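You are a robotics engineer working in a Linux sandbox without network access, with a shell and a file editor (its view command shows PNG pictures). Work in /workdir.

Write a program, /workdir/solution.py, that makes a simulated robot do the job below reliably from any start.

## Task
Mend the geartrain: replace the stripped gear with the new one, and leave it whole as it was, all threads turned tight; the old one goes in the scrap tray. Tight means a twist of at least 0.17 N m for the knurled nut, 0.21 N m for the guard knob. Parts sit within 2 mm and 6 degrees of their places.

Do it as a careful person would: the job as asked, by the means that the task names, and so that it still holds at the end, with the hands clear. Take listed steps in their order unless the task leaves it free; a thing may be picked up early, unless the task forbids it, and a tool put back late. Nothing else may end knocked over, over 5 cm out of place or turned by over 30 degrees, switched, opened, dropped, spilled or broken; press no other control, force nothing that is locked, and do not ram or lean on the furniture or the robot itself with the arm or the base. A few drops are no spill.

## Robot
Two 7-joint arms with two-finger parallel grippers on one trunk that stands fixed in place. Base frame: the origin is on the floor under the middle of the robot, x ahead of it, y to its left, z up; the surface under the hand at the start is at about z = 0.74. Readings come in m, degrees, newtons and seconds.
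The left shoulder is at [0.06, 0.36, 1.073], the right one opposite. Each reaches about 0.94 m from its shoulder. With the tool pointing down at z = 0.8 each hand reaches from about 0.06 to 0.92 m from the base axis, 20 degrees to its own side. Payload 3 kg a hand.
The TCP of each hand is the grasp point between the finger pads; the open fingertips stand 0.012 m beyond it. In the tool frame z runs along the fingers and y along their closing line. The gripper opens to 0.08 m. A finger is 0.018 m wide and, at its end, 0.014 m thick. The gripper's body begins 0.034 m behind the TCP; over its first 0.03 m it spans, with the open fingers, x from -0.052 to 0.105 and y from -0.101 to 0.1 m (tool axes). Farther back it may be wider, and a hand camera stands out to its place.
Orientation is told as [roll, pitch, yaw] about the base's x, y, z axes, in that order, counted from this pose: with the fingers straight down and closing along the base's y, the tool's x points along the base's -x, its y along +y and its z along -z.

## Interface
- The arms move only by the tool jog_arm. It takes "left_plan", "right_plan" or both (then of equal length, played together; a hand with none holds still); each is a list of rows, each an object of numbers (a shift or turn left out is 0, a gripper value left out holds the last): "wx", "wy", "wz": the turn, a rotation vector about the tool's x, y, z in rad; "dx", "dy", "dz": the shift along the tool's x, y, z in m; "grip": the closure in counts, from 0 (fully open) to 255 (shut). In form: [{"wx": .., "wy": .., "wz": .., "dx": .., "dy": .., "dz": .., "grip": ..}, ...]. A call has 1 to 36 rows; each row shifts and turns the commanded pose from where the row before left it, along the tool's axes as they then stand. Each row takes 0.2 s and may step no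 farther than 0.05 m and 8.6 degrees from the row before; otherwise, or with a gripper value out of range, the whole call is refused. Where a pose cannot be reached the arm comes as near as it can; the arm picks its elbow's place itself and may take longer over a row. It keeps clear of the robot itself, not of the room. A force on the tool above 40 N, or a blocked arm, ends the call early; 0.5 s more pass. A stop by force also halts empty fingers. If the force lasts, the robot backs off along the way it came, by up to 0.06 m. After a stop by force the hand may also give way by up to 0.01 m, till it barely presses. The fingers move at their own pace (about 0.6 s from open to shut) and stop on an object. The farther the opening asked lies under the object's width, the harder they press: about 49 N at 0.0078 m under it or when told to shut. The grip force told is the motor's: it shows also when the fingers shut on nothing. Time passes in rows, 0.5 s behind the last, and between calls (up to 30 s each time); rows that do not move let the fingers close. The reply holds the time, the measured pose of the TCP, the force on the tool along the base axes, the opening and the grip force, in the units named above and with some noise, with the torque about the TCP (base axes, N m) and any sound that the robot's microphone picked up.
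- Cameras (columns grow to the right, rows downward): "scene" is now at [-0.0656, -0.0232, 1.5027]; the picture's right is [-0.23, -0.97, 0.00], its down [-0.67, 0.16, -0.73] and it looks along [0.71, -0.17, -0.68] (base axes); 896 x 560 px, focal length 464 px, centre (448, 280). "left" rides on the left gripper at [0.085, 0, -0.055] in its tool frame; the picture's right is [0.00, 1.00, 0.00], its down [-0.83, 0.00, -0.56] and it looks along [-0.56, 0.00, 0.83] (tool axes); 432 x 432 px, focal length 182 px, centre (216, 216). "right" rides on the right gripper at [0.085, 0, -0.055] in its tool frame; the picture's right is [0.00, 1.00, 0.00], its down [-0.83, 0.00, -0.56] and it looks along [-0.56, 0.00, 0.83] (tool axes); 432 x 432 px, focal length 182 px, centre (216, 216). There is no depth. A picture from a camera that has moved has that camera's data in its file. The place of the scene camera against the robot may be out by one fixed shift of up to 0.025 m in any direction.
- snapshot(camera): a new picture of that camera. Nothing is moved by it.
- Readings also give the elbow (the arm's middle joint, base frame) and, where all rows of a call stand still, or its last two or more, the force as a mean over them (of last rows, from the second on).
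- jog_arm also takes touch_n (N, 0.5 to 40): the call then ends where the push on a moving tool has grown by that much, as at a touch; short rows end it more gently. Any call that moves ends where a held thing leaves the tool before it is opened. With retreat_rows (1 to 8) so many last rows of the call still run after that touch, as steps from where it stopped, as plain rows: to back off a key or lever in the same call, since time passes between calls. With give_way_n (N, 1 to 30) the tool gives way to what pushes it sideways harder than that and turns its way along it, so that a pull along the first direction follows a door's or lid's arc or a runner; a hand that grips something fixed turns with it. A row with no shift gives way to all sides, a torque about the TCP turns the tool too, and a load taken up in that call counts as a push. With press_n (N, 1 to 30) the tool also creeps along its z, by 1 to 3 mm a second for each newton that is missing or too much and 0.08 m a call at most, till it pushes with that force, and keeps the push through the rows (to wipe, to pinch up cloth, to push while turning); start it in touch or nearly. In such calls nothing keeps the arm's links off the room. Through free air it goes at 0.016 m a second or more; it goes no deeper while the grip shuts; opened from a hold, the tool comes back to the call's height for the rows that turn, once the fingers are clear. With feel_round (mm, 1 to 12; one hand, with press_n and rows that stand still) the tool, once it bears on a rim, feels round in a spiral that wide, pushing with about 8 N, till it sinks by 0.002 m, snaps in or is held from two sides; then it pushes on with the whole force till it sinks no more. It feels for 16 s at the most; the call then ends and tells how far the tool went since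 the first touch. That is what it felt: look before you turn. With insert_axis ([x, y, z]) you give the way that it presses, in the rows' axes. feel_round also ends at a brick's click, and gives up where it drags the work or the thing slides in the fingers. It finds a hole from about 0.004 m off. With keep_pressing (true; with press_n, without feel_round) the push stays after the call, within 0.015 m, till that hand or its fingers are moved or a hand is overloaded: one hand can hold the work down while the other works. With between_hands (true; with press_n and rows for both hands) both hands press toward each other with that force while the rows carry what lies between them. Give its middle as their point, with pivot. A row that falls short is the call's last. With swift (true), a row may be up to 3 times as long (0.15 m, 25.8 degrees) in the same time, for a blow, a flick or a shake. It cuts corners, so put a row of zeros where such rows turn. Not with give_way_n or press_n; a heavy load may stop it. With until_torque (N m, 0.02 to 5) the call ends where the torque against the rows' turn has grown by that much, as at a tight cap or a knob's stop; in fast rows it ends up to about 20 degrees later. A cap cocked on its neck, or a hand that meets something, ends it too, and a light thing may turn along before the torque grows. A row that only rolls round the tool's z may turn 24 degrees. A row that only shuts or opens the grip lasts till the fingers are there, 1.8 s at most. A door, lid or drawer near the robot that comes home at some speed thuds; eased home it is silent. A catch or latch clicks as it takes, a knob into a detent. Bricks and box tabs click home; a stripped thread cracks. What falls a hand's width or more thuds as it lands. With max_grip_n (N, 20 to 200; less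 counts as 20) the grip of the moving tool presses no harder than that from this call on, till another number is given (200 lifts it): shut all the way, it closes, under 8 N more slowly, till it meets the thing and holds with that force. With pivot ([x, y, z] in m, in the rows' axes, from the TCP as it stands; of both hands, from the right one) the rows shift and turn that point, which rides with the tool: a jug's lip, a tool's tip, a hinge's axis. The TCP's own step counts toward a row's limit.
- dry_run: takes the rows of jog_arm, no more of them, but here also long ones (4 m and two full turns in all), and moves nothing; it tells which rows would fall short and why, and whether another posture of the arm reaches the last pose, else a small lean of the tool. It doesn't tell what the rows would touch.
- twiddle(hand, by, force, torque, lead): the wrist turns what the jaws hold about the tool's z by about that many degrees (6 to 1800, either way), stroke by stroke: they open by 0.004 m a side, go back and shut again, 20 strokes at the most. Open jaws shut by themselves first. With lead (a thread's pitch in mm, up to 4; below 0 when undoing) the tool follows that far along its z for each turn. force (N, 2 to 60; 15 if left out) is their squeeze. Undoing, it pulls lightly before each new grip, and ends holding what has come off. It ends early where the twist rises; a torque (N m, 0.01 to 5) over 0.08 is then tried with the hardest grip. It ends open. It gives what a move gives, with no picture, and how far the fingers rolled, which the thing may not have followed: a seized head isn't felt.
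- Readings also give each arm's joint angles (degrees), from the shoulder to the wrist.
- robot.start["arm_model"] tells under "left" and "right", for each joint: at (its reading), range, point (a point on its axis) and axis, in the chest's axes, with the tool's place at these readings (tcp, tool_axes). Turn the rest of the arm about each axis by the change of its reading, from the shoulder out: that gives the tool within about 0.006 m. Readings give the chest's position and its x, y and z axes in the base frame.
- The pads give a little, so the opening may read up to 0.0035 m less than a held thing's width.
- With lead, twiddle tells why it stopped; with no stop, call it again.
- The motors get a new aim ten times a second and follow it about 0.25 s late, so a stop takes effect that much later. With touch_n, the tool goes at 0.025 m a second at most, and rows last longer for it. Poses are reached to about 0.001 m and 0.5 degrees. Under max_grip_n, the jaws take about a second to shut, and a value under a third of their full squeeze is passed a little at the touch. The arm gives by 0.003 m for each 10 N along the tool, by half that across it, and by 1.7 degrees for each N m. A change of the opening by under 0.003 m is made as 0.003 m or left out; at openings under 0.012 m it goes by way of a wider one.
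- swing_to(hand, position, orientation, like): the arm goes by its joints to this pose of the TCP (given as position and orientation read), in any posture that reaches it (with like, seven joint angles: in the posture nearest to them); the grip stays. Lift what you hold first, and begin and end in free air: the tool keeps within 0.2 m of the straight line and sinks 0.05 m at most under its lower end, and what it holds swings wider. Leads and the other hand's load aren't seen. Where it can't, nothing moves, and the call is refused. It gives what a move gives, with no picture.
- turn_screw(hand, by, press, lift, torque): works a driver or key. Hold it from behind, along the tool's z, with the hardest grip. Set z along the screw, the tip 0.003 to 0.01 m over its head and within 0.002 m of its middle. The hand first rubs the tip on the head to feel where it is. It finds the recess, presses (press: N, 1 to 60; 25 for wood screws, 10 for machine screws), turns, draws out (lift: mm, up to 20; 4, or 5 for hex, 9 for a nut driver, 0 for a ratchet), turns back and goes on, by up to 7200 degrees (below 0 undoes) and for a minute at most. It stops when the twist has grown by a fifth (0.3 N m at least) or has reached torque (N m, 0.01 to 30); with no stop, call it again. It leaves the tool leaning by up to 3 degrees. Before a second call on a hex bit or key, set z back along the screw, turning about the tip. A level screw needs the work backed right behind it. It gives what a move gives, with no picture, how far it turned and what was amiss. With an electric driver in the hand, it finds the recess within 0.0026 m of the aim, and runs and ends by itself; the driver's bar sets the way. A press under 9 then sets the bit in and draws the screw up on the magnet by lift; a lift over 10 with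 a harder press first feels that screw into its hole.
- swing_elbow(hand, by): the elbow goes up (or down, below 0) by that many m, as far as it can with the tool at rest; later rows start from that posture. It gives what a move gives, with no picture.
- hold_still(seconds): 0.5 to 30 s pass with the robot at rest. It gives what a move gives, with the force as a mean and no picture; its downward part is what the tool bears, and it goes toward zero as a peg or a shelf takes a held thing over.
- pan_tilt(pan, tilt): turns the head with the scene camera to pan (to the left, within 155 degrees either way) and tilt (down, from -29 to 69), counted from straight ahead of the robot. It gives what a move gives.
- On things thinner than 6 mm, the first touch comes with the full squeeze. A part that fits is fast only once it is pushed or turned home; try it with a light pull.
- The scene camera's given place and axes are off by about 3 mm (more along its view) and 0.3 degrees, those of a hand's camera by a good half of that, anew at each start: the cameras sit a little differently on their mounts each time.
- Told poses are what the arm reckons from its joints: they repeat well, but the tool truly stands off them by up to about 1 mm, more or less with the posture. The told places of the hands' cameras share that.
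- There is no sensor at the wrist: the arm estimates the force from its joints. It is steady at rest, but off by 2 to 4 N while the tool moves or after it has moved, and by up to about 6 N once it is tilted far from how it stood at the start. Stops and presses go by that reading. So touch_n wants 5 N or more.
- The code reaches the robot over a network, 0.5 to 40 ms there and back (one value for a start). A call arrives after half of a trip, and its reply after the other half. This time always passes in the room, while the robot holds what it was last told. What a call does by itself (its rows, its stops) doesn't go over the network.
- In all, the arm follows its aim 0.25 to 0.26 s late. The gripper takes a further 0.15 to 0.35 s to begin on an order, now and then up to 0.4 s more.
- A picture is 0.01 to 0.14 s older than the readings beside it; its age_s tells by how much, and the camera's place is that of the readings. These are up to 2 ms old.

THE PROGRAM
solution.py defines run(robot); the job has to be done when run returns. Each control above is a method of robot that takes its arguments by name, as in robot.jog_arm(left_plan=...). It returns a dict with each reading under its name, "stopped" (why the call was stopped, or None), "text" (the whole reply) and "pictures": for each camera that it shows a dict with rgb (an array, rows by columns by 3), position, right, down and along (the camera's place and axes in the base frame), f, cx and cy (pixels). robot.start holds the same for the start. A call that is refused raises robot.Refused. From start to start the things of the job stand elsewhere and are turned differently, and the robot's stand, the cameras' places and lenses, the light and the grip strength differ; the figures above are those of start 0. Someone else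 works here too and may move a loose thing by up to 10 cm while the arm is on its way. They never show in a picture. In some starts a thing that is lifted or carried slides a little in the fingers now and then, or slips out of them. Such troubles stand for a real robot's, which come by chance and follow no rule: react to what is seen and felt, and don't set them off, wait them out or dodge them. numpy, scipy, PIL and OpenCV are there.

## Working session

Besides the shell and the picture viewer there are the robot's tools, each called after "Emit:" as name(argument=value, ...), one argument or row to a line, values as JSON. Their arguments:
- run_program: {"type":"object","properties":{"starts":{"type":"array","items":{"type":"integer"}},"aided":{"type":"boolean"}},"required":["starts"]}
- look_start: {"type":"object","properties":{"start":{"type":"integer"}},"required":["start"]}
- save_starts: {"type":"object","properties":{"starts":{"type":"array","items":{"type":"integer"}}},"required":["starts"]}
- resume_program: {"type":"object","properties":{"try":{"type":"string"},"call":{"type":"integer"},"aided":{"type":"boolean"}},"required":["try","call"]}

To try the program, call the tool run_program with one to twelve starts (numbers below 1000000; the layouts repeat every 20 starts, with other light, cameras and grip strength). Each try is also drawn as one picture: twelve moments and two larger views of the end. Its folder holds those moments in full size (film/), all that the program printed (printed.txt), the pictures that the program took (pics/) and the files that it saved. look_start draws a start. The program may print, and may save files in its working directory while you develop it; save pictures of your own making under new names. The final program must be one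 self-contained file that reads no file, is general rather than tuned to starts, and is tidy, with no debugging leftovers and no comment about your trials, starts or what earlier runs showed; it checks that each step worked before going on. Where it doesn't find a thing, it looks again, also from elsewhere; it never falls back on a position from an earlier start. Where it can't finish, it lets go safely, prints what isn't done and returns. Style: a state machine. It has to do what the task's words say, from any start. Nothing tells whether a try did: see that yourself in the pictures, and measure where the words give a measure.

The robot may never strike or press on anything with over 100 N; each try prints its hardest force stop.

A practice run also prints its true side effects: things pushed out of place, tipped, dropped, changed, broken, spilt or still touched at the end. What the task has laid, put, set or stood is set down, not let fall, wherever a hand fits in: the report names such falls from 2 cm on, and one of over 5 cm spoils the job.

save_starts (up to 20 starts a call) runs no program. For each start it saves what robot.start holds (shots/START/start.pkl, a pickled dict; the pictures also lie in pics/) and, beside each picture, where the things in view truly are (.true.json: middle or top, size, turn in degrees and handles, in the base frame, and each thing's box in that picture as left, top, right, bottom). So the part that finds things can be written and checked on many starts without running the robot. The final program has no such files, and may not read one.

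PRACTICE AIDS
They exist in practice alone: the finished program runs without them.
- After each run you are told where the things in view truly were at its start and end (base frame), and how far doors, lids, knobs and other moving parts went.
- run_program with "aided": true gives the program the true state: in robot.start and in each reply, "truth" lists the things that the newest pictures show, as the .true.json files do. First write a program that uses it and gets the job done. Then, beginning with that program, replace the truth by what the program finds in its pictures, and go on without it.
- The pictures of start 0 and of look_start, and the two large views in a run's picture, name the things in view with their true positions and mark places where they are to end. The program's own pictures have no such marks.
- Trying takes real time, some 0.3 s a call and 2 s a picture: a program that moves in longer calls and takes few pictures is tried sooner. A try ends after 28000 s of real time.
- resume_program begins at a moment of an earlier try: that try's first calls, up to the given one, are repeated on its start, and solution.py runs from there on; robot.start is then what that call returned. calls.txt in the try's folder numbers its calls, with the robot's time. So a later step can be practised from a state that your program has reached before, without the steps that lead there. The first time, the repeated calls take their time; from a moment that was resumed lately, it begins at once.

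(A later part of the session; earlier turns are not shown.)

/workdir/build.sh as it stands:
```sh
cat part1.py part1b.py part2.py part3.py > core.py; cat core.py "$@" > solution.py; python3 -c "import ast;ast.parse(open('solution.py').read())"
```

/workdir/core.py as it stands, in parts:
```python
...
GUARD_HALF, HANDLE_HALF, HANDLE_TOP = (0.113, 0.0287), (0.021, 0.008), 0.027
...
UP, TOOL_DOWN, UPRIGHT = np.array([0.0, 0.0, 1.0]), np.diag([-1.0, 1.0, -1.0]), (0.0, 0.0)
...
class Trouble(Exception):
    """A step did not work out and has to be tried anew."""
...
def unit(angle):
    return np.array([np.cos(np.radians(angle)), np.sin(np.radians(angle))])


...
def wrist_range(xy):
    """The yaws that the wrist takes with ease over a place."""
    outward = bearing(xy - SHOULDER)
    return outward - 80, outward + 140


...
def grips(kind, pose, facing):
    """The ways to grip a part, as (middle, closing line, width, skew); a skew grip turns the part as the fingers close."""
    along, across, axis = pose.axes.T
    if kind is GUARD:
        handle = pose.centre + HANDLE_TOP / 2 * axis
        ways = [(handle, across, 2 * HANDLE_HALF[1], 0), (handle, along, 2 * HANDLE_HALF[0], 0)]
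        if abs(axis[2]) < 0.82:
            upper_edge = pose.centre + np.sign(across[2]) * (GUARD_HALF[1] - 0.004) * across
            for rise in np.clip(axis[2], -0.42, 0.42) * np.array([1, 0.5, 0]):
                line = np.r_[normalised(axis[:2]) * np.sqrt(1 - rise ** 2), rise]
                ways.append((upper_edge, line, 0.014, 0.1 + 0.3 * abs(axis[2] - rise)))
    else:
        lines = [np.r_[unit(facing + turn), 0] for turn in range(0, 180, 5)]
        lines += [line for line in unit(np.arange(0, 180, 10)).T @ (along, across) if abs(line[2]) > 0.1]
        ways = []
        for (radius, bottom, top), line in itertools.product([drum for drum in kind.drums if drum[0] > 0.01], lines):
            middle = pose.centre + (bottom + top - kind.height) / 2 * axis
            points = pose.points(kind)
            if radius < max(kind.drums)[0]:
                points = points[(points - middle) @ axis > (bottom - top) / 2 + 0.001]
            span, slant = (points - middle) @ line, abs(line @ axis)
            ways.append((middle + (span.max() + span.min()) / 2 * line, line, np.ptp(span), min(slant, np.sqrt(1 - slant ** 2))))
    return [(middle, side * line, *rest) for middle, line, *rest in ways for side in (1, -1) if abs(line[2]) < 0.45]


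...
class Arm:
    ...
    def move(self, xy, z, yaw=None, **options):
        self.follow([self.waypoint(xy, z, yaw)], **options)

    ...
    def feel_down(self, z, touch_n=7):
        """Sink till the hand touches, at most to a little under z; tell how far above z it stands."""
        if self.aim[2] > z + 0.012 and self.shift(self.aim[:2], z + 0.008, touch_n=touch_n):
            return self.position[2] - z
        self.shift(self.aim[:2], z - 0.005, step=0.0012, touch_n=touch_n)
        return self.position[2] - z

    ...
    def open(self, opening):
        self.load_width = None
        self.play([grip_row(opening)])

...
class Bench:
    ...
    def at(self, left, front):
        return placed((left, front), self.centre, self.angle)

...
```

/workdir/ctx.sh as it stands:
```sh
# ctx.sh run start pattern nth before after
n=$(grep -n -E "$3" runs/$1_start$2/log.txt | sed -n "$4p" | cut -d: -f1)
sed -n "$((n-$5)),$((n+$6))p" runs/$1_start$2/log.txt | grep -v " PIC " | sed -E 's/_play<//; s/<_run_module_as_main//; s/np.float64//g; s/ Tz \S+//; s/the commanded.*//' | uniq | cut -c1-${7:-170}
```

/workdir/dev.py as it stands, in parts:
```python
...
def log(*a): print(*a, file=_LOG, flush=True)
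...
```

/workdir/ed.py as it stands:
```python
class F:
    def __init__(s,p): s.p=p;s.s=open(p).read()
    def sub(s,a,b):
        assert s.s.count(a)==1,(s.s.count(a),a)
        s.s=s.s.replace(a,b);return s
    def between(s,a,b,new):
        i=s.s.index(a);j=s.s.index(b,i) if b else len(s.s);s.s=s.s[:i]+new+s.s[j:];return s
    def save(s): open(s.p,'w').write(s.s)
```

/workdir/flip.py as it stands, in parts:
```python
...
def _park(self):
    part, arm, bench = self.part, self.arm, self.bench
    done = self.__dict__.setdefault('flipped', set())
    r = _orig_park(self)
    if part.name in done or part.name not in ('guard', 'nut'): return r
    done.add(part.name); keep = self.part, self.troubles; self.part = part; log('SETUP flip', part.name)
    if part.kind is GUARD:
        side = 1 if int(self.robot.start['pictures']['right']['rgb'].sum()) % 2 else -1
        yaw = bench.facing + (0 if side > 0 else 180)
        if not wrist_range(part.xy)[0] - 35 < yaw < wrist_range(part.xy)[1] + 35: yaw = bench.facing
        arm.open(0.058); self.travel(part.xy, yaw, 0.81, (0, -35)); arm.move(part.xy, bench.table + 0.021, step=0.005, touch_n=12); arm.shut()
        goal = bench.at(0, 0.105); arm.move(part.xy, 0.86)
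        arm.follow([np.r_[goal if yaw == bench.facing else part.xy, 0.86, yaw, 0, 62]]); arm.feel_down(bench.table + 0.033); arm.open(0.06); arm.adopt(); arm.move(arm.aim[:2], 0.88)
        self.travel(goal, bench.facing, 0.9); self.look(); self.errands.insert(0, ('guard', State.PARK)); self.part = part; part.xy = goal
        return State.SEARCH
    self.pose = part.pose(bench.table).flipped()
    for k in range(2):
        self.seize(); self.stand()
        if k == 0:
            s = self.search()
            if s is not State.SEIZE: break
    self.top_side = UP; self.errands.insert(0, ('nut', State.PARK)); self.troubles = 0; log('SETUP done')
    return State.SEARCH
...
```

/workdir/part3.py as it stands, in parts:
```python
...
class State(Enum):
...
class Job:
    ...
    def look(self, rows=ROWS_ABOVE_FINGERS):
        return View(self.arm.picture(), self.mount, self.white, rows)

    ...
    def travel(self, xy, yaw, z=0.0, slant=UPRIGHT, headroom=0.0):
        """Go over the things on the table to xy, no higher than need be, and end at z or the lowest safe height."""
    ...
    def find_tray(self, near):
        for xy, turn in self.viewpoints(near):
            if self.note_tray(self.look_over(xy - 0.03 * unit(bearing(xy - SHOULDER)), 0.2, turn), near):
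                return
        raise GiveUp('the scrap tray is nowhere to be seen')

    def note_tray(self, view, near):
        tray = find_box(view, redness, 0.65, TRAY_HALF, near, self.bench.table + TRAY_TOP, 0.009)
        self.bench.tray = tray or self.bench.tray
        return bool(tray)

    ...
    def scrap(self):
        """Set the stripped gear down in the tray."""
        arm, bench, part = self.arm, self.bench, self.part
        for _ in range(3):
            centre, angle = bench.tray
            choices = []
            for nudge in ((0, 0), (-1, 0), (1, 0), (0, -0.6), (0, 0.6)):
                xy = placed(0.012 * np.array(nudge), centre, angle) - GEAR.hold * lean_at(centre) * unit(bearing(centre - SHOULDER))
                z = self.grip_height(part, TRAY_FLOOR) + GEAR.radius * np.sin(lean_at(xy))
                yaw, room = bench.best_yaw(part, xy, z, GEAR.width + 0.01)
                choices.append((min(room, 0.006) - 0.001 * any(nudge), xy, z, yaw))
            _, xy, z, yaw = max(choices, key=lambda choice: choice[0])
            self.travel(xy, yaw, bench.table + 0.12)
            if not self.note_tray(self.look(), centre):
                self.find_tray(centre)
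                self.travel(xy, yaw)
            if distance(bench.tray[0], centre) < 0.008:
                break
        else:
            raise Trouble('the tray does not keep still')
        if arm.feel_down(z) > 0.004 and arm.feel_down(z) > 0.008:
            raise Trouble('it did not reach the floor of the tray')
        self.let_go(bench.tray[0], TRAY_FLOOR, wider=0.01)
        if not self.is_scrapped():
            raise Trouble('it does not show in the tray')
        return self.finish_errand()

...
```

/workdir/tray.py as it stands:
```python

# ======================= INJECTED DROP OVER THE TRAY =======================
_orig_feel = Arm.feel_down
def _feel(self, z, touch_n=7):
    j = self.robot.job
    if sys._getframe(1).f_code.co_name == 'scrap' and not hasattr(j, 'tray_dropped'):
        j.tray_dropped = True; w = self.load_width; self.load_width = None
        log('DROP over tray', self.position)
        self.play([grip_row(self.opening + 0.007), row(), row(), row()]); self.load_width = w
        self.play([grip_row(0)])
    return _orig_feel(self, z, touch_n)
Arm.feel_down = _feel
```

```bash
cd /workdir; for s in 212 221 224; do sh ctx.sh 021 $s "SETUP flip" 1 0 7 200; done
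```

```text
SETUP flip guard
154 open<_park t 280.6 p [0.4992, -0.1295, 0.7889] o [0.0, 0.1, 89.8] F [0.4, -0.1, -1.9] w 0.0577 g 0.2   
155 travel<_park t 284.1 p [0.499, -0.129, 0.8122] o [-0.1, -34.9, -179.8] F [2.1, 0.9, 0.4] w 0.0577 g 0.0   
156 move<_park t 287.0 p [0.4993, -0.1286, 0.7647] o [-0.1, -34.7, -179.9] F [2.2, -0.6, 1.5] w 0.0577 g 0.0 {'touch_n': 12} stopped in row 11: changed by as much as was asked; 
   > after State.RECOVER
== STATE recover guard
157 shift<recover t 288.9 p [0.4996, -0.1288, 0.7893] o [-0.1, -34.8, -179.9] F [1.0, 0.0, -0.9] w 0.0577 g 0.0   
== STATE search guard
SETUP flip guard
155 open<_park t 289.5 p [0.45, -0.03, 0.7896] o [0.1, -0.1, 89.7] F [-0.7, -0.4, -1.4] w 0.0576 g 0.0   
156 travel<_park t 293.1 p [0.4496, -0.0291, 0.8133] o [0.2, -35.1, 179.8] F [-0.3, 1.1, 1.2] w 0.0576 g 0.0   
157 move<_park t 296.0 p [0.4491, -0.0292, 0.765] o [0.2, -34.9, 179.6] F [-0.7, 1.8, 2.1] w 0.0576 g 0.1 {'touch_n': 12} stopped in row 11: changed by as much as was asked; 
   > after State.RECOVER
== STATE recover guard
158 shift<recover t 297.9 p [0.4492, -0.0294, 0.7901] o [0.2, -35.0, 179.7] F [-1.0, 1.6, 1.9] w 0.0576 g 0.1   
== STATE search guard
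SETUP flip guard
154 open<_park t 282.4 p [0.5503, -0.1807, 0.7897] o [-0.2, -0.3, 90.2] F [-0.2, -0.3, 0.4] w 0.0577 g 0.1   
155 travel<_park t 286.1 p [0.5509, -0.1811, 0.8121] o [0.0, -35.2, 179.8] F [-0.9, -0.7, -0.1] w 0.0577 g 0.1   
156 move<_park t 289.0 p [0.551, -0.1816, 0.7657] o [0.0, -34.9, 179.7] F [0.0, 0.2, 0.3] w 0.0577 g 0.1 {'touch_n': 12} stopped in row 11: changed by as much as was asked; 
   > after State.RECOVER
== STATE recover guard
157 shift<recover t 290.9 p [0.551, -0.1818, 0.7906] o [0.0, -35.1, 179.7] F [-0.6, 0.1, -0.5] w 0.0577 g 0.0   
== STATE search guard
```

```bash
cd /workdir; python3 - <<'EOF'
from ed import F
F('flip.py').sub("(0, -35)); arm.move(part.xy, bench.table + 0.021","(0, -28)); arm.move(part.xy, bench.table + 0.025")\
.sub("0, 62]]); arm.feel_down(bench.table + 0.033)","0, 70]]); arm.feel_down(bench.table + 0.05)")\
.sub("self.part = part; log('SETUP flip', part.name)","self.part = part; log('SETUP flip', part.name); self.errands.insert(0, (part.name, State.PARK))")\
.sub("self.look(); self.errands.insert(0, ('guard', State.PARK));","self.look();")\
.sub("self.top_side = UP; self.errands.insert(0, ('nut', State.PARK));","self.top_side = UP;")\
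.sub("        if not wrist_range(part.xy)[0] - 35 < yaw < wrist_range(part.xy)[1] + 35: yaw = bench.facing\n","        if not wrist_range(part.xy)[0] - 25 < yaw < wrist_range(part.xy)[1] + 25: yaw = bench.facing\n")\
.sub("np.r_[goal if yaw == bench.facing else part.xy, 0.86, yaw, 0, 70]","np.r_[bench.at(0, 0.125), 0.86, yaw, 0, 70]").save()
EOF
sh build.sh dev.py flip.py tray.py
```

```text
(no output)
```

Emit:
run_program(
  starts=[212,221,222,224],
  aided=true,
)

```text
start 212: the program ran to its end; ended at 1542 s after 920 calls; force stops 0; side effects: none; picture: runs/022_start212/film.png
truly, at the start (base frame, m): small gear middle [0.665, -0.076, 0.771], turned -90.0 degrees; thrust collar middle [0.665, -0.076, 0.786], turned -90.0 degrees; new gear middle [0.572, -0.426, 0.751], turned -3.0 degrees; thrust collar middle [0.665, -0.122, 0.786], turned -90.0 degrees; large gear middle [0.665, -0.176, 0.771], turned -90.0 degrees; thrust collar middle [0.665, -0.176, 0.786], turned -90.0 degrees; gear guard middle [0.665, -0.13, 0.828], turned -90.0 degrees; knurled nut middle [0.665, -0.076, 0.797], turned -90.0 degrees; knurled nut middle [0.665, -0.122, 0.797], turned -90.0 degrees; knurled nut middle [0.665, -0.176, 0.797], turned -90.0 degrees; guard knob middle [0.665, -0.034, 0.829], turned -90.0 degrees; guard knob middle [0.665, -0.226, 0.829], turned -90.0 degrees; stripped gear middle [0.665, -0.122, 0.771], turned -90.0 degrees; scrap tray top [0.67, 0.13, 0.744], turned -90.0 degrees; scrap tray middle [0.67, 0.13, 0.754], turned -90.0 degrees; gear leaflet middle [0.918, 0.166, 0.873], turned -86.0 degrees
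truly, at the end (base frame, m): small gear middle [0.665, -0.076, 0.771], turned -90.0 degrees; thrust collar middle [0.665, -0.076, 0.786], turned -90.0 degrees; new gear middle [0.665, -0.122, 0.771], turned 48.0 degrees; thrust collar middle [0.665, -0.122, 0.786], turned -90.0 degrees; large gear middle [0.665, -0.176, 0.771], turned -90.0 degrees; thrust collar middle [0.665, -0.176, 0.786], turned -90.0 degrees; gear guard middle [0.665, -0.131, 0.828], turned 90.0 degrees; knurled nut middle [0.665, -0.076, 0.797], turned -90.0 degrees; knurled nut middle [0.665, -0.122, 0.797], turned 42.0 degrees; knurled nut middle [0.665, -0.176, 0.797], turned -90.0 degrees; guard knob middle [0.665, -0.034, 0.829], turned -75.0 degrees; guard knob middle [0.665, -0.226, 0.829], turned -74.0 degrees; stripped gear middle [0.664, 0.13, 0.755], turned -136.0 degrees; scrap tray top [0.67, 0.13, 0.744], turned -90.0 degrees; scrap tray middle [0.67, 0.13, 0.754], turned -90.0 degrees; fuse cover middle [0.62, 0.595, 0.776], turned -90.0 degrees
Seize the guard: the hand did not get where it was going.
Scrap the stripped gear: it slipped out of the fingers.
Fit the nut: it slides over its thread, so it has to be turned over.
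The geartrain is mended and the stripped gear is in the scrap tray.

start 221: the program ran to its end; ended at 1648 s after 969 calls; force stops 0; side effects: gear stripped was dropped, not set down; picture: runs/022_start221/film.png
truly, at the start (base frame, m): small gear middle [0.615, 0.024, 0.771], turned -90.0 degrees; thrust collar middle [0.615, 0.024, 0.786], turned -90.0 degrees; new gear middle [0.619, -0.242, 0.751], turned -174.0 degrees; thrust collar middle [0.615, -0.022, 0.786], turned -90.0 degrees; large gear middle [0.615, -0.076, 0.771], turned -90.0 degrees; thrust collar middle [0.615, -0.076, 0.786], turned -90.0 degrees; gear guard middle [0.615, -0.03, 0.828], turned -90.0 degrees; knurled nut middle [0.615, 0.024, 0.797], turned -90.0 degrees; knurled nut middle [0.615, -0.022, 0.797], turned -90.0 degrees; knurled nut middle [0.615, -0.076, 0.797], turned -90.0 degrees; guard knob middle [0.615, 0.066, 0.829], turned -90.0 degrees; guard knob middle [0.615, -0.126, 0.829], turned -90.0 degrees; stripped gear middle [0.615, -0.022, 0.771], turned -90.0 degrees; scrap tray top [0.62, 0.23, 0.744], turned -90.0 degrees; scrap tray middle [0.62, 0.23, 0.754], turned -90.0 degrees; gear leaflet middle [0.815, 0.288, 0.873], turned -94.0 degrees
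truly, at the end (base frame, m): small gear middle [0.615, 0.024, 0.771], turned -90.0 degrees; thrust collar middle [0.615, 0.024, 0.786], turned -90.0 degrees; new gear middle [0.615, -0.022, 0.771], turned -159.0 degrees; thrust collar middle [0.615, -0.022, 0.786], turned -92.0 degrees; large gear middle [0.615, -0.076, 0.771], turned -90.0 degrees; thrust collar middle [0.615, -0.076, 0.786], turned -90.0 degrees; gear guard middle [0.615, -0.029, 0.828], turned -90.0 degrees; knurled nut middle [0.615, 0.024, 0.797], turned -90.0 degrees; knurled nut middle [0.615, -0.022, 0.797], turned -179.0 degrees; knurled nut middle [0.615, -0.076, 0.797], turned -90.0 degrees; guard knob middle [0.615, 0.066, 0.829], turned -75.0 degrees; guard knob middle [0.615, -0.126, 0.829], turned -77.0 degrees; stripped gear middle [0.61, 0.229, 0.755], turned -135.0 degrees; scrap tray top [0.62, 0.23, 0.744], turned -90.0 degrees; scrap tray middle [0.62, 0.23, 0.754], turned -90.0 degrees
Seize the guard: the hand did not get where it was going.
Seize the guard: the hand did not get where it was going.
Scrap the stripped gear: it slipped out of the fingers.
Fit the nut: it slides over its thread, so it has to be turned over.
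Pick the right knob: it is not where it was.
The geartrain is mended and the stripped gear is in the scrap tray.

start 222: the program ran to its end; ended at 1576 s after 943 calls; force stops 0; side effects: none; picture: runs/022_start222/film.png
truly, at the start (base frame, m): small gear middle [0.715, -0.126, 0.771], turned -90.0 degrees; new gear middle [0.57, -0.159, 0.751], turned 38.0 degrees; large gear middle [0.715, -0.226, 0.771], turned -90.0 degrees; gear guard middle [0.715, -0.18, 0.828], turned -90.0 degrees; knurled nut middle [0.715, -0.126, 0.797], turned -90.0 degrees; knurled nut middle [0.715, -0.172, 0.797], turned -90.0 degrees; knurled nut middle [0.715, -0.226, 0.797], turned -90.0 degrees; guard knob middle [0.715, -0.084, 0.829], turned -90.0 degrees; guard knob middle [0.715, -0.276, 0.829], turned -90.0 degrees; stripped gear middle [0.715, -0.172, 0.771], turned -90.0 degrees; scrap tray top [0.72, 0.08, 0.744], turned -90.0 degrees
truly, at the end (base frame, m): small gear middle [0.715, -0.126, 0.771], turned -90.0 degrees; thrust collar middle [0.715, -0.126, 0.786], turned -90.0 degrees; new gear middle [0.715, -0.172, 0.771], turned 90.0 degrees; thrust collar middle [0.715, -0.172, 0.786], turned -111.0 degrees; large gear middle [0.715, -0.226, 0.771], turned -90.0 degrees; thrust collar middle [0.715, -0.226, 0.786], turned -90.0 degrees; gear guard middle [0.715, -0.18, 0.828], turned -90.0 degrees; knurled nut middle [0.715, -0.126, 0.797], turned -90.0 degrees; knurled nut middle [0.715, -0.172, 0.797], turned -132.0 degrees; knurled nut middle [0.715, -0.226, 0.797], turned -90.0 degrees; guard knob middle [0.715, -0.084, 0.829], turned -62.0 degrees; guard knob middle [0.715, -0.276, 0.829], turned -139.0 degrees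; stripped gear middle [0.713, 0.079, 0.755], turned -135.0 degrees; scrap tray top [0.72, 0.08, 0.744], turned -90.0 degrees; scrap tray middle [0.72, 0.08, 0.754], turned -90.0 degrees; fuse cover middle [0.67, 0.545, 0.776], turned -90.0 degrees
Scrap the stripped gear: it slipped out of the fingers.
Fit the nut: it slides over its thread, so it has to be turned over.
The geartrain is mended and the stripped gear is in the scrap tray.

start 224: the program ran to its end; ended at 1569 s after 936 calls; force stops 0; side effects: none; picture: runs/022_start224/film.png
truly, at the start (base frame, m): small gear middle [0.715, -0.126, 0.771], turned -90.0 degrees; new gear middle [0.767, -0.401, 0.751], turned 152.0 degrees; large gear middle [0.715, -0.226, 0.771], turned -90.0 degrees; thrust collar middle [0.715, -0.226, 0.786], turned -90.0 degrees; gear guard middle [0.715, -0.18, 0.828], turned -90.0 degrees; knurled nut middle [0.715, -0.126, 0.797], turned -90.0 degrees; knurled nut middle [0.715, -0.172, 0.797], turned -90.0 degrees; knurled nut middle [0.715, -0.226, 0.797], turned -90.0 degrees; guard knob middle [0.715, -0.084, 0.829], turned -90.0 degrees; guard knob middle [0.715, -0.276, 0.829], turned -90.0 degrees; stripped gear middle [0.715, -0.172, 0.771], turned -90.0 degrees; scrap tray top [0.72, 0.08, 0.744], turned -90.0 degrees; scrap tray middle [0.72, 0.08, 0.754], turned -90.0 degrees
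truly, at the end (base frame, m): small gear middle [0.715, -0.126, 0.771], turned -90.0 degrees; thrust collar middle [0.715, -0.126, 0.786], turned -90.0 degrees; new gear middle [0.715, -0.172, 0.771], turned -160.0 degrees; thrust collar middle [0.715, -0.172, 0.786], turned -95.0 degrees; large gear middle [0.715, -0.226, 0.771], turned -89.0 degrees; thrust collar middle [0.715, -0.226, 0.786], turned -90.0 degrees; gear guard middle [0.714, -0.18, 0.828], turned -90.0 degrees; knurled nut middle [0.715, -0.126, 0.797], turned -90.0 degrees; knurled nut middle [0.715, -0.172, 0.797], turned 63.0 degrees; knurled nut middle [0.715, -0.226, 0.797], turned -90.0 degrees; guard knob middle [0.715, -0.084, 0.829], turned -85.0 degrees; guard knob middle [0.715, -0.276, 0.829], turned -68.0 degrees; stripped gear middle [0.714, 0.081, 0.755], turned -135.0 degrees; scrap tray top [0.72, 0.08, 0.744], turned -90.0 degrees; scrap tray middle [0.72, 0.08, 0.754], turned -90.0 degrees; fuse cover middle [0.67, 0.545, 0.776], turned -90.0 degrees
Stand the guard: it slipped out of the fingers.
Scrap the stripped gear: it slipped out of the fingers.
Fit the nut: it slides over its thread, so it has to be turned over.
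Seize the nut: the fingers did not close on it.
Fit the right knob: it slid in the fingers.
The geartrain is mended and the stripped gear is in the scrap tray.
```

```bash
cd /workdir; for s in 212 221 222 224; do echo "== $s"; awk '/SETUP flip guard/{f=1} /STATE unscrew nut/{f=0} f' runs/022_start$s/log.txt | grep -E "after|>> (find_part|plan_)|stopped|shut<" | sed -E 's/the commanded.*//; s/ Tz \S+//; s/cpu.*//' | cut -c1-190; done
```

```text
== 212
159 shut<_park<_run_module_as_main t 289.5 p [0.4994, -0.1282, 0.7647] o [0.0, -27.9, 179.8] F [0.7, 0.2, 1.3] w 0.0434 g 41.2   
   >> find_part c [0.5486, -0.1294, 0.7617] axis [-0.67, -0.01, -0.74] tilt 138 score 1.24 
   >> plan_grip p [0.5347, -0.1295, 0.7566] o [0.0, 45.0, -180.0] w 0.0420 
193 move<seize<_run_module_as_main t 351.6 p [0.5174, -0.1295, 0.7892] o [-0.1, 45.1, -179.7] F [-2.1, -1.7, -0.2] w 0.0555 g 0.2 {'touch_n': 12} stopped in row 9: changed by as much as was 
   > after State.RECOVER
   >> find_part c [0.5489, -0.1292, 0.7613] axis [-0.67, -0.0, -0.75] tilt 138 score 1.25 
   >> plan_grip p [0.5305, -0.1291, 0.7777] o [-25.0, -0.0, 90.0] w 0.0140 
221 shut<seize<_run_module_as_main t 393.6 p [0.5352, -0.1286, 0.7856] o [-26.1, -0.4, 90.3] F [2.3, -2.7, 14.9] w 0.0056 g 40.9   
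   >> plan_release p [0.4922, -0.4507, 0.7947] o [30.0, 0.0, -90.0] 
   >> find_part c [0.4849, -0.4514, 0.7425] axis [-0.06, 0.01, 1.0] tilt 3 score 1.04 
258 shut<pick<_run_module_as_main t 457.3 p [0.4854, -0.4509, 0.7602] o [0.1, -0.3, 90.5] F [1.3, 0.0, 1.5] w 0.0136 g 41.0   
265 shift<feel_down<_feel t 472.2 p [0.5002, -0.1296, 0.7599] o [-0.1, -0.1, 89.9] F [0.7, 0.3, 1.3] w 0.0136 g 40.7 {'touch_n': 7} stopped in row 10: changed by as much as was asked; 
== 221
158 shut<_park<_run_module_as_main t 293.3 p [0.4497, -0.0295, 0.7657] o [-0.1, -27.7, 179.8] F [-0.1, 0.6, 1.6] w 0.0435 g 44.0   
   >> find_part c [0.4998, -0.0316, 0.7616] axis [-0.68, 0.01, -0.73] tilt 137 score 1.28 
   >> plan_grip p [0.4837, -0.0314, 0.7587] o [-0.0, 45.0, 179.0] w 0.0420 
192 move<seize<_run_module_as_main t 355.4 p [0.4662, -0.0316, 0.7871] o [-0.1, 45.1, 179.1] F [0.2, 0.8, -2.6] w 0.0561 g 0.1 {'touch_n': 12} stopped in row 10: changed by as much as was as
   > after State.RECOVER
   >> find_part c [0.5003, -0.0314, 0.7613] axis [-0.68, 0.01, -0.74] tilt 137 score 1.28 
   >> plan_grip p [0.4843, -0.0312, 0.7583] o [-0.0, 45.0, 179.0] w 0.0420 
218 move<seize<_run_module_as_main t 394.7 p [0.4668, -0.031, 0.7872] o [-0.4, 44.9, 179.0] F [-0.6, 0.2, -2.1] w 0.0561 g 0.0 {'touch_n': 12} stopped in row 10: changed by as much as was as
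   > after State.RECOVER
   >> find_part c [0.5008, -0.0313, 0.7622] axis [-0.67, 0.01, -0.74] tilt 138 score 1.28 
   >> plan_grip p [0.4826, -0.0313, 0.7789] o [-25.0, -0.0, 89.0] w 0.0140 
246 shut<seize<_run_module_as_main t 438.0 p [0.4862, -0.0301, 0.7866] o [-26.0, -0.1, 88.5] F [5.5, -2.9, 13.6] w 0.0051 g 44.5   
   >> plan_release p [0.5373, -0.3091, 0.7966] o [30.0, 0.0, 90.0] 
   >> find_part c [0.5413, -0.3087, 0.7408] axis [-0.01, 0.0, 1.0] tilt 1 score 0.92 
   >> plan_grip p [0.5412, -0.3086, 0.7583] o [-0.0, -0.0, -1.0] w 0.0420 
279 shut<seize<_run_module_as_main t 496.5 p [0.5407, -0.3084, 0.7588] o [-0.2, -0.2, -0.9] F [-0.2, 1.0, 0.0] w 0.0438 g 44.3   
   >> plan_release p [0.5048, -0.3398, 0.7611] o [0.0, 0.0, 0.0] 
   >> find_part c [0.5049, -0.339, 0.7412] axis [-0.01, 0.01, 1.0] tilt 1 score 0.87 
316 shut<pick<_run_module_as_main t 553.2 p [0.5048, -0.3385, 0.7603] o [0.2, 0.2, 89.7] F [-0.4, 0.2, -1.3] w 0.0138 g 44.1   
322 shift<feel_down<_feel t 566.9 p [0.4502, -0.0302, 0.7605] o [-0.1, 0.2, 90.1] F [-0.6, 1.6, -0.8] w 0.0138 g 44.5 {'touch_n': 7} stopped in row 10: changed by as much as was asked; 
== 222
159 shut<_park<_run_module_as_main t 299.9 p [0.5451, -0.3095, 0.7652] o [0.0, -28.0, -0.2] F [0.6, 0.0, -0.4] w 0.0435 g 45.2   
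163 shift<feel_down<_feel t 311.0 p [0.5889, -0.1802, 0.8049] o [-0.4, 69.4, -0.4] F [-1.7, 0.6, 1.5] w 0.0435 g 44.9 {'touch_n': 7} stopped in row 7: changed by as much as was asked; 
   >> find_part c [0.6344, -0.1882, 0.7619] axis [-0.67, 0.01, -0.74] tilt 138 score 1.30 
   >> plan_grip p [0.616, -0.1877, 0.7784] o [-25.0, -0.0, 89.0] w 0.0140 
195 shut<seize<_run_module_as_main t 360.5 p [0.6202, -0.1872, 0.7873] o [-26.0, 0.0, 88.6] F [3.3, 0.8, 13.0] w 0.0046 g 44.7   
   >> plan_release p [0.5828, -0.3496, 0.7948] o [30.0, 0.0, 90.0] 
   >> find_part c [0.5917, -0.3493, 0.7413] axis [-0.01, 0.0, 1.0] tilt 1 score 0.95 
232 shut<pick<_run_module_as_main t 416.3 p [0.5925, -0.349, 0.7598] o [-0.2, -0.1, 89.9] F [0.7, 0.8, -0.4] w 0.0138 g 45.0   
238 shift<feel_down<_feel t 426.6 p [0.5448, -0.3102, 0.7595] o [-0.1, -0.1, 89.8] F [0.7, 0.4, -1.2] w 0.0138 g 44.9 {'touch_n': 7} stopped in row 10: changed by as much as was asked; 
== 224
158 shut<_park<_run_module_as_main t 294.3 p [0.5493, -0.1792, 0.765] o [0.3, -28.0, 0.0] F [-1.4, -0.2, -0.8] w 0.0434 g 44.4   
162 shift<feel_down<_feel t 304.8 p [0.5887, -0.1804, 0.8048] o [-0.7, 69.5, -1.0] F [0.9, -0.2, -1.1] w 0.0434 g 43.8 {'touch_n': 7} stopped in row 3: changed by as much as was asked; 
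   >> find_part c [0.5852, -0.1767, 0.7628] axis [0.67, -0.02, -0.75] tilt 138 score 1.29 
   >> plan_grip p [0.6036, -0.177, 0.7863] o [0.0, -0.0, 88.0] w 0.0140 
194 shut<seize<_run_module_as_main t 352.7 p [0.6048, -0.1762, 0.7903] o [0.6, -0.1, 88.2] F [-2.8, 0.8, 7.4] w 0.0099 g 43.8   
   >> plan_release p [0.6273, -0.4588, 0.8022] o [-30.0, 0.0, 90.0] 
   > after State.RECOVER
   >> find_part c [0.6022, -0.4589, 0.7449] axis [0.1, 0.0, 1.0] tilt 6 score 1.00 
229 shut<pick<_run_module_as_main t 404.3 p [0.6016, -0.4585, 0.7591] o [0.0, -0.1, 92.8] F [-0.7, 0.0, 0.9] w 0.0138 g 43.7   
235 shift<feel_down<_feel t 417.6 p [0.5502, -0.1791, 0.7593] o [-0.1, 0.0, 90.1] F [-1.0, 0.2, 0.1] w 0.0138 g 43.7 {'touch_n': 7} stopped in row 11: changed by as much as was asked; 
```

```bash
cd /workdir; sh ctx.sh 022 224 "after" 5 7 9 170; sh ctx.sh 022 224 "after" 4 9 2 170;  sh ctx.sh 022 221 "after" 5 7 1 170
```

```text
== STATE fit right knob
772 travel<fit t 1313.0 p [0.7143, -0.2761, 0.854] o [-0.4, -0.3, 147.1] F [-1.8, 1.1, 1.0] w 0.0286 g 42.8   
773 move<fit t 1313.7 p [0.7144, -0.2757, 0.8523] o [0.1, -0.1, 147.1] F [-2.4, 1.0, 1.0] w 0.0286 g 43.4   
     TRUE guard knob [0.714, -0.276, 0.843] -46.0 0
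   > ring_near [0.7195, -0.2786]
   > seen_in_hand [-0.0057, 0.0]
   > after State.RECOVER
== STATE recover right knob
776 shift<recover t 1316.7 p [0.7143, -0.2756, 0.8779] o [0.1, -0.1, 147.1] F [-2.0, 0.6, 0.2] w 0.0286 g 43.2   
== STATE park right knob
   > free_spot (array([ 0.54950342, -0.33990783]), (10.0))
777 travel<park<_park t 1321.7 p [0.5494, -0.3406, 0.7918] o [-0.1, 0.0, 10.5] F [-1.2, 1.6, 0.3] w 0.0286 g 42.9   
778 shift<feel_down<_feel t 1323.8 p [0.5496, -0.3405, 0.7628] o [0.2, 0.0, 10.1] F [-1.2, 1.7, 1.3] w 0.0286 g 42.7 {'touch_n': 7}  
779 shift<feel_down<_feel t 1325.8 p [0.5497, -0.3405, 0.7587] o [0.2, 0.1, 10.2] F [-2.0, 1.4, 1.2] w 0.0286 g 43.0 {'touch_n': 7} stopped in row 7: changed by as much a
780 shift<feel_down<_feel t 1327.1 p [0.5498, -0.3405, 0.7587] o [0.2, 0.1, 10.1] F [-1.4, 1.6, 0.7] w 0.0286 g 43.3 {'touch_n': 7} stopped in row 4: changed by as much a
781 open<let_go<park t 1328.2 p [0.5498, -0.3405, 0.7587] o [0.2, 0.0, 10.1] F [-1.5, 1.7, 0.9] w 0.0507 g 0.0   
   >> examine ['c [0.5841, 0.0524, 0.7456] axis [0.02, -0.02, 1.0] tilt 1 score 0.99', 'c [0.5833, 0.0536, 0.7462] axis [0.32, -0.33, 0.89] tilt 27 score 0.68'] cpu 1.6
   >> find_part c [0.5841, 0.0524, 0.7456] axis [0.02, -0.02, 1.0] tilt 1 score 0.99 cpu 2.0
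== STATE seize nut
   >> plan_grip p [0.5822, 0.054, 0.7551] o [0.0, -15.0, -40.0] w 0.0225 cpu 0.5
534 open<seize t 930.8 p [0.6056, 0.0527, 0.8146] o [0.0, 0.1, 177.1] F [-1.4, 0.4, 0.3] w 0.0359 g 0.1   
535 travel<seize t 937.7 p [0.5776, 0.0579, 0.7923] o [0.1, -15.0, -40.0] F [-1.2, 0.8, 0.2] w 0.0359 g 0.0   
536 move<seize t 938.8 p [0.5763, 0.0587, 0.7792] o [0.1, -15.0, -39.9] F [-1.5, 0.3, 0.1] w 0.0359 g 0.2 {'touch_n': 12}  
537 shift<seize t 941.1 p [0.5824, 0.0538, 0.7548] o [0.1, -15.0, -39.9] F [-0.8, -1.0, -0.6] w 0.0359 g 0.0 {'touch_n': 9}  
538 shut<seize t 942.2 p [0.5827, 0.0537, 0.7553] o [0.2, -15.0, -40.4] F [-1.0, -0.9, -0.2] w 0.0 g 33.4   
   > after State.RECOVER
== STATE recover nut
539 open<recover t 943.3 p [0.5827, 0.0537, 0.7553] o [0.2, -15.0, -40.4] F [-1.1, -1.1, -0.4] w 0.012 g 0.0   
== STATE pick right knob
793 open<pick t 1361.6 p [0.615, -0.0291, 0.8649] o [0.3, 0.1, 90.1] F [-0.2, -0.6, -1.7] w 0.0507 g 0.0   
   >> pick_yaw [10.0, 0.012] cpu 0.0
794 travel<pick t 1365.8 p [0.4501, -0.19, 0.8062] o [0.0, 0.1, 10.1] F [0.2, 0.9, 0.1] w 0.0507 g 0.0   
     TRUE guard knob [0.516, -0.185, 0.749] 157.0 0
   > spot_part None
   > after State.RECOVER
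== STATE recover right knob
```

```bash
cd /workdir; cat > e7.py <<'EOF'
from ed import F
F('part1b.py').sub("""        ways = [(handle, across, 2 * HANDLE_HALF[1], 0), (handle, along, 2 * HANDLE_HALF[0], 0)]
""","""        ways = [(handle, across, 2 * HANDLE_HALF[1], 0), (handle, along, 2 * HANDLE_HALF[0], 0)] if axis[2] > -0.4 else []
""").save()
F('part3.py').sub("""            self.travel(xy, yaw, bench.table + 0.12)
            if not self.note_tray(self.look(), centre):
                self.find_tray(centre)
                self.travel(xy, yaw)
""","""            self.travel(xy + 0.012 * unit(yaw), yaw, bench.table + 0.105)
            if not self.note_tray(self.look(), centre):
                self.find_tray(centre)
""").sub("""            raise Trouble('the tray does not keep still')
""","""            raise Trouble('the tray does not keep still')
        self.travel(xy, yaw)
""").save()
EOF
python3 e7.py; sh build.sh; awk 'length>120' core.py | wc -l; awk 'length>130' core.py | wc -l; python3 - <<'EOF'
import ast,re
s=open('/workdir/core.py').read();t=ast.parse(s)
names=set()
for n in ast.walk(t):
    if isinstance(n,(ast.FunctionDef,ast.ClassDef)): names.add(n.name)
for n in t.body:
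    if isinstance(n,ast.Assign):
        for x in ast.walk(n.targets[0]):
            if isinstance(x,ast.Name): names.add(x.id)
print([n for n in names if len(re.findall(r'\b'+n+r'\b',s))<2])
print([a for a in set(re.findall(r'self\.(\w+)',s)) if len(re.findall(r'\.'+a+r'\b',s))<2 and a not in names])
EOF
```

```text
36
2
['measure', 'inspect', 'fetch', 'map', 'tighten', 'search', 'seize', 'identify', 'pick', 'unscrew', 'recover', 'survey']
[]
```

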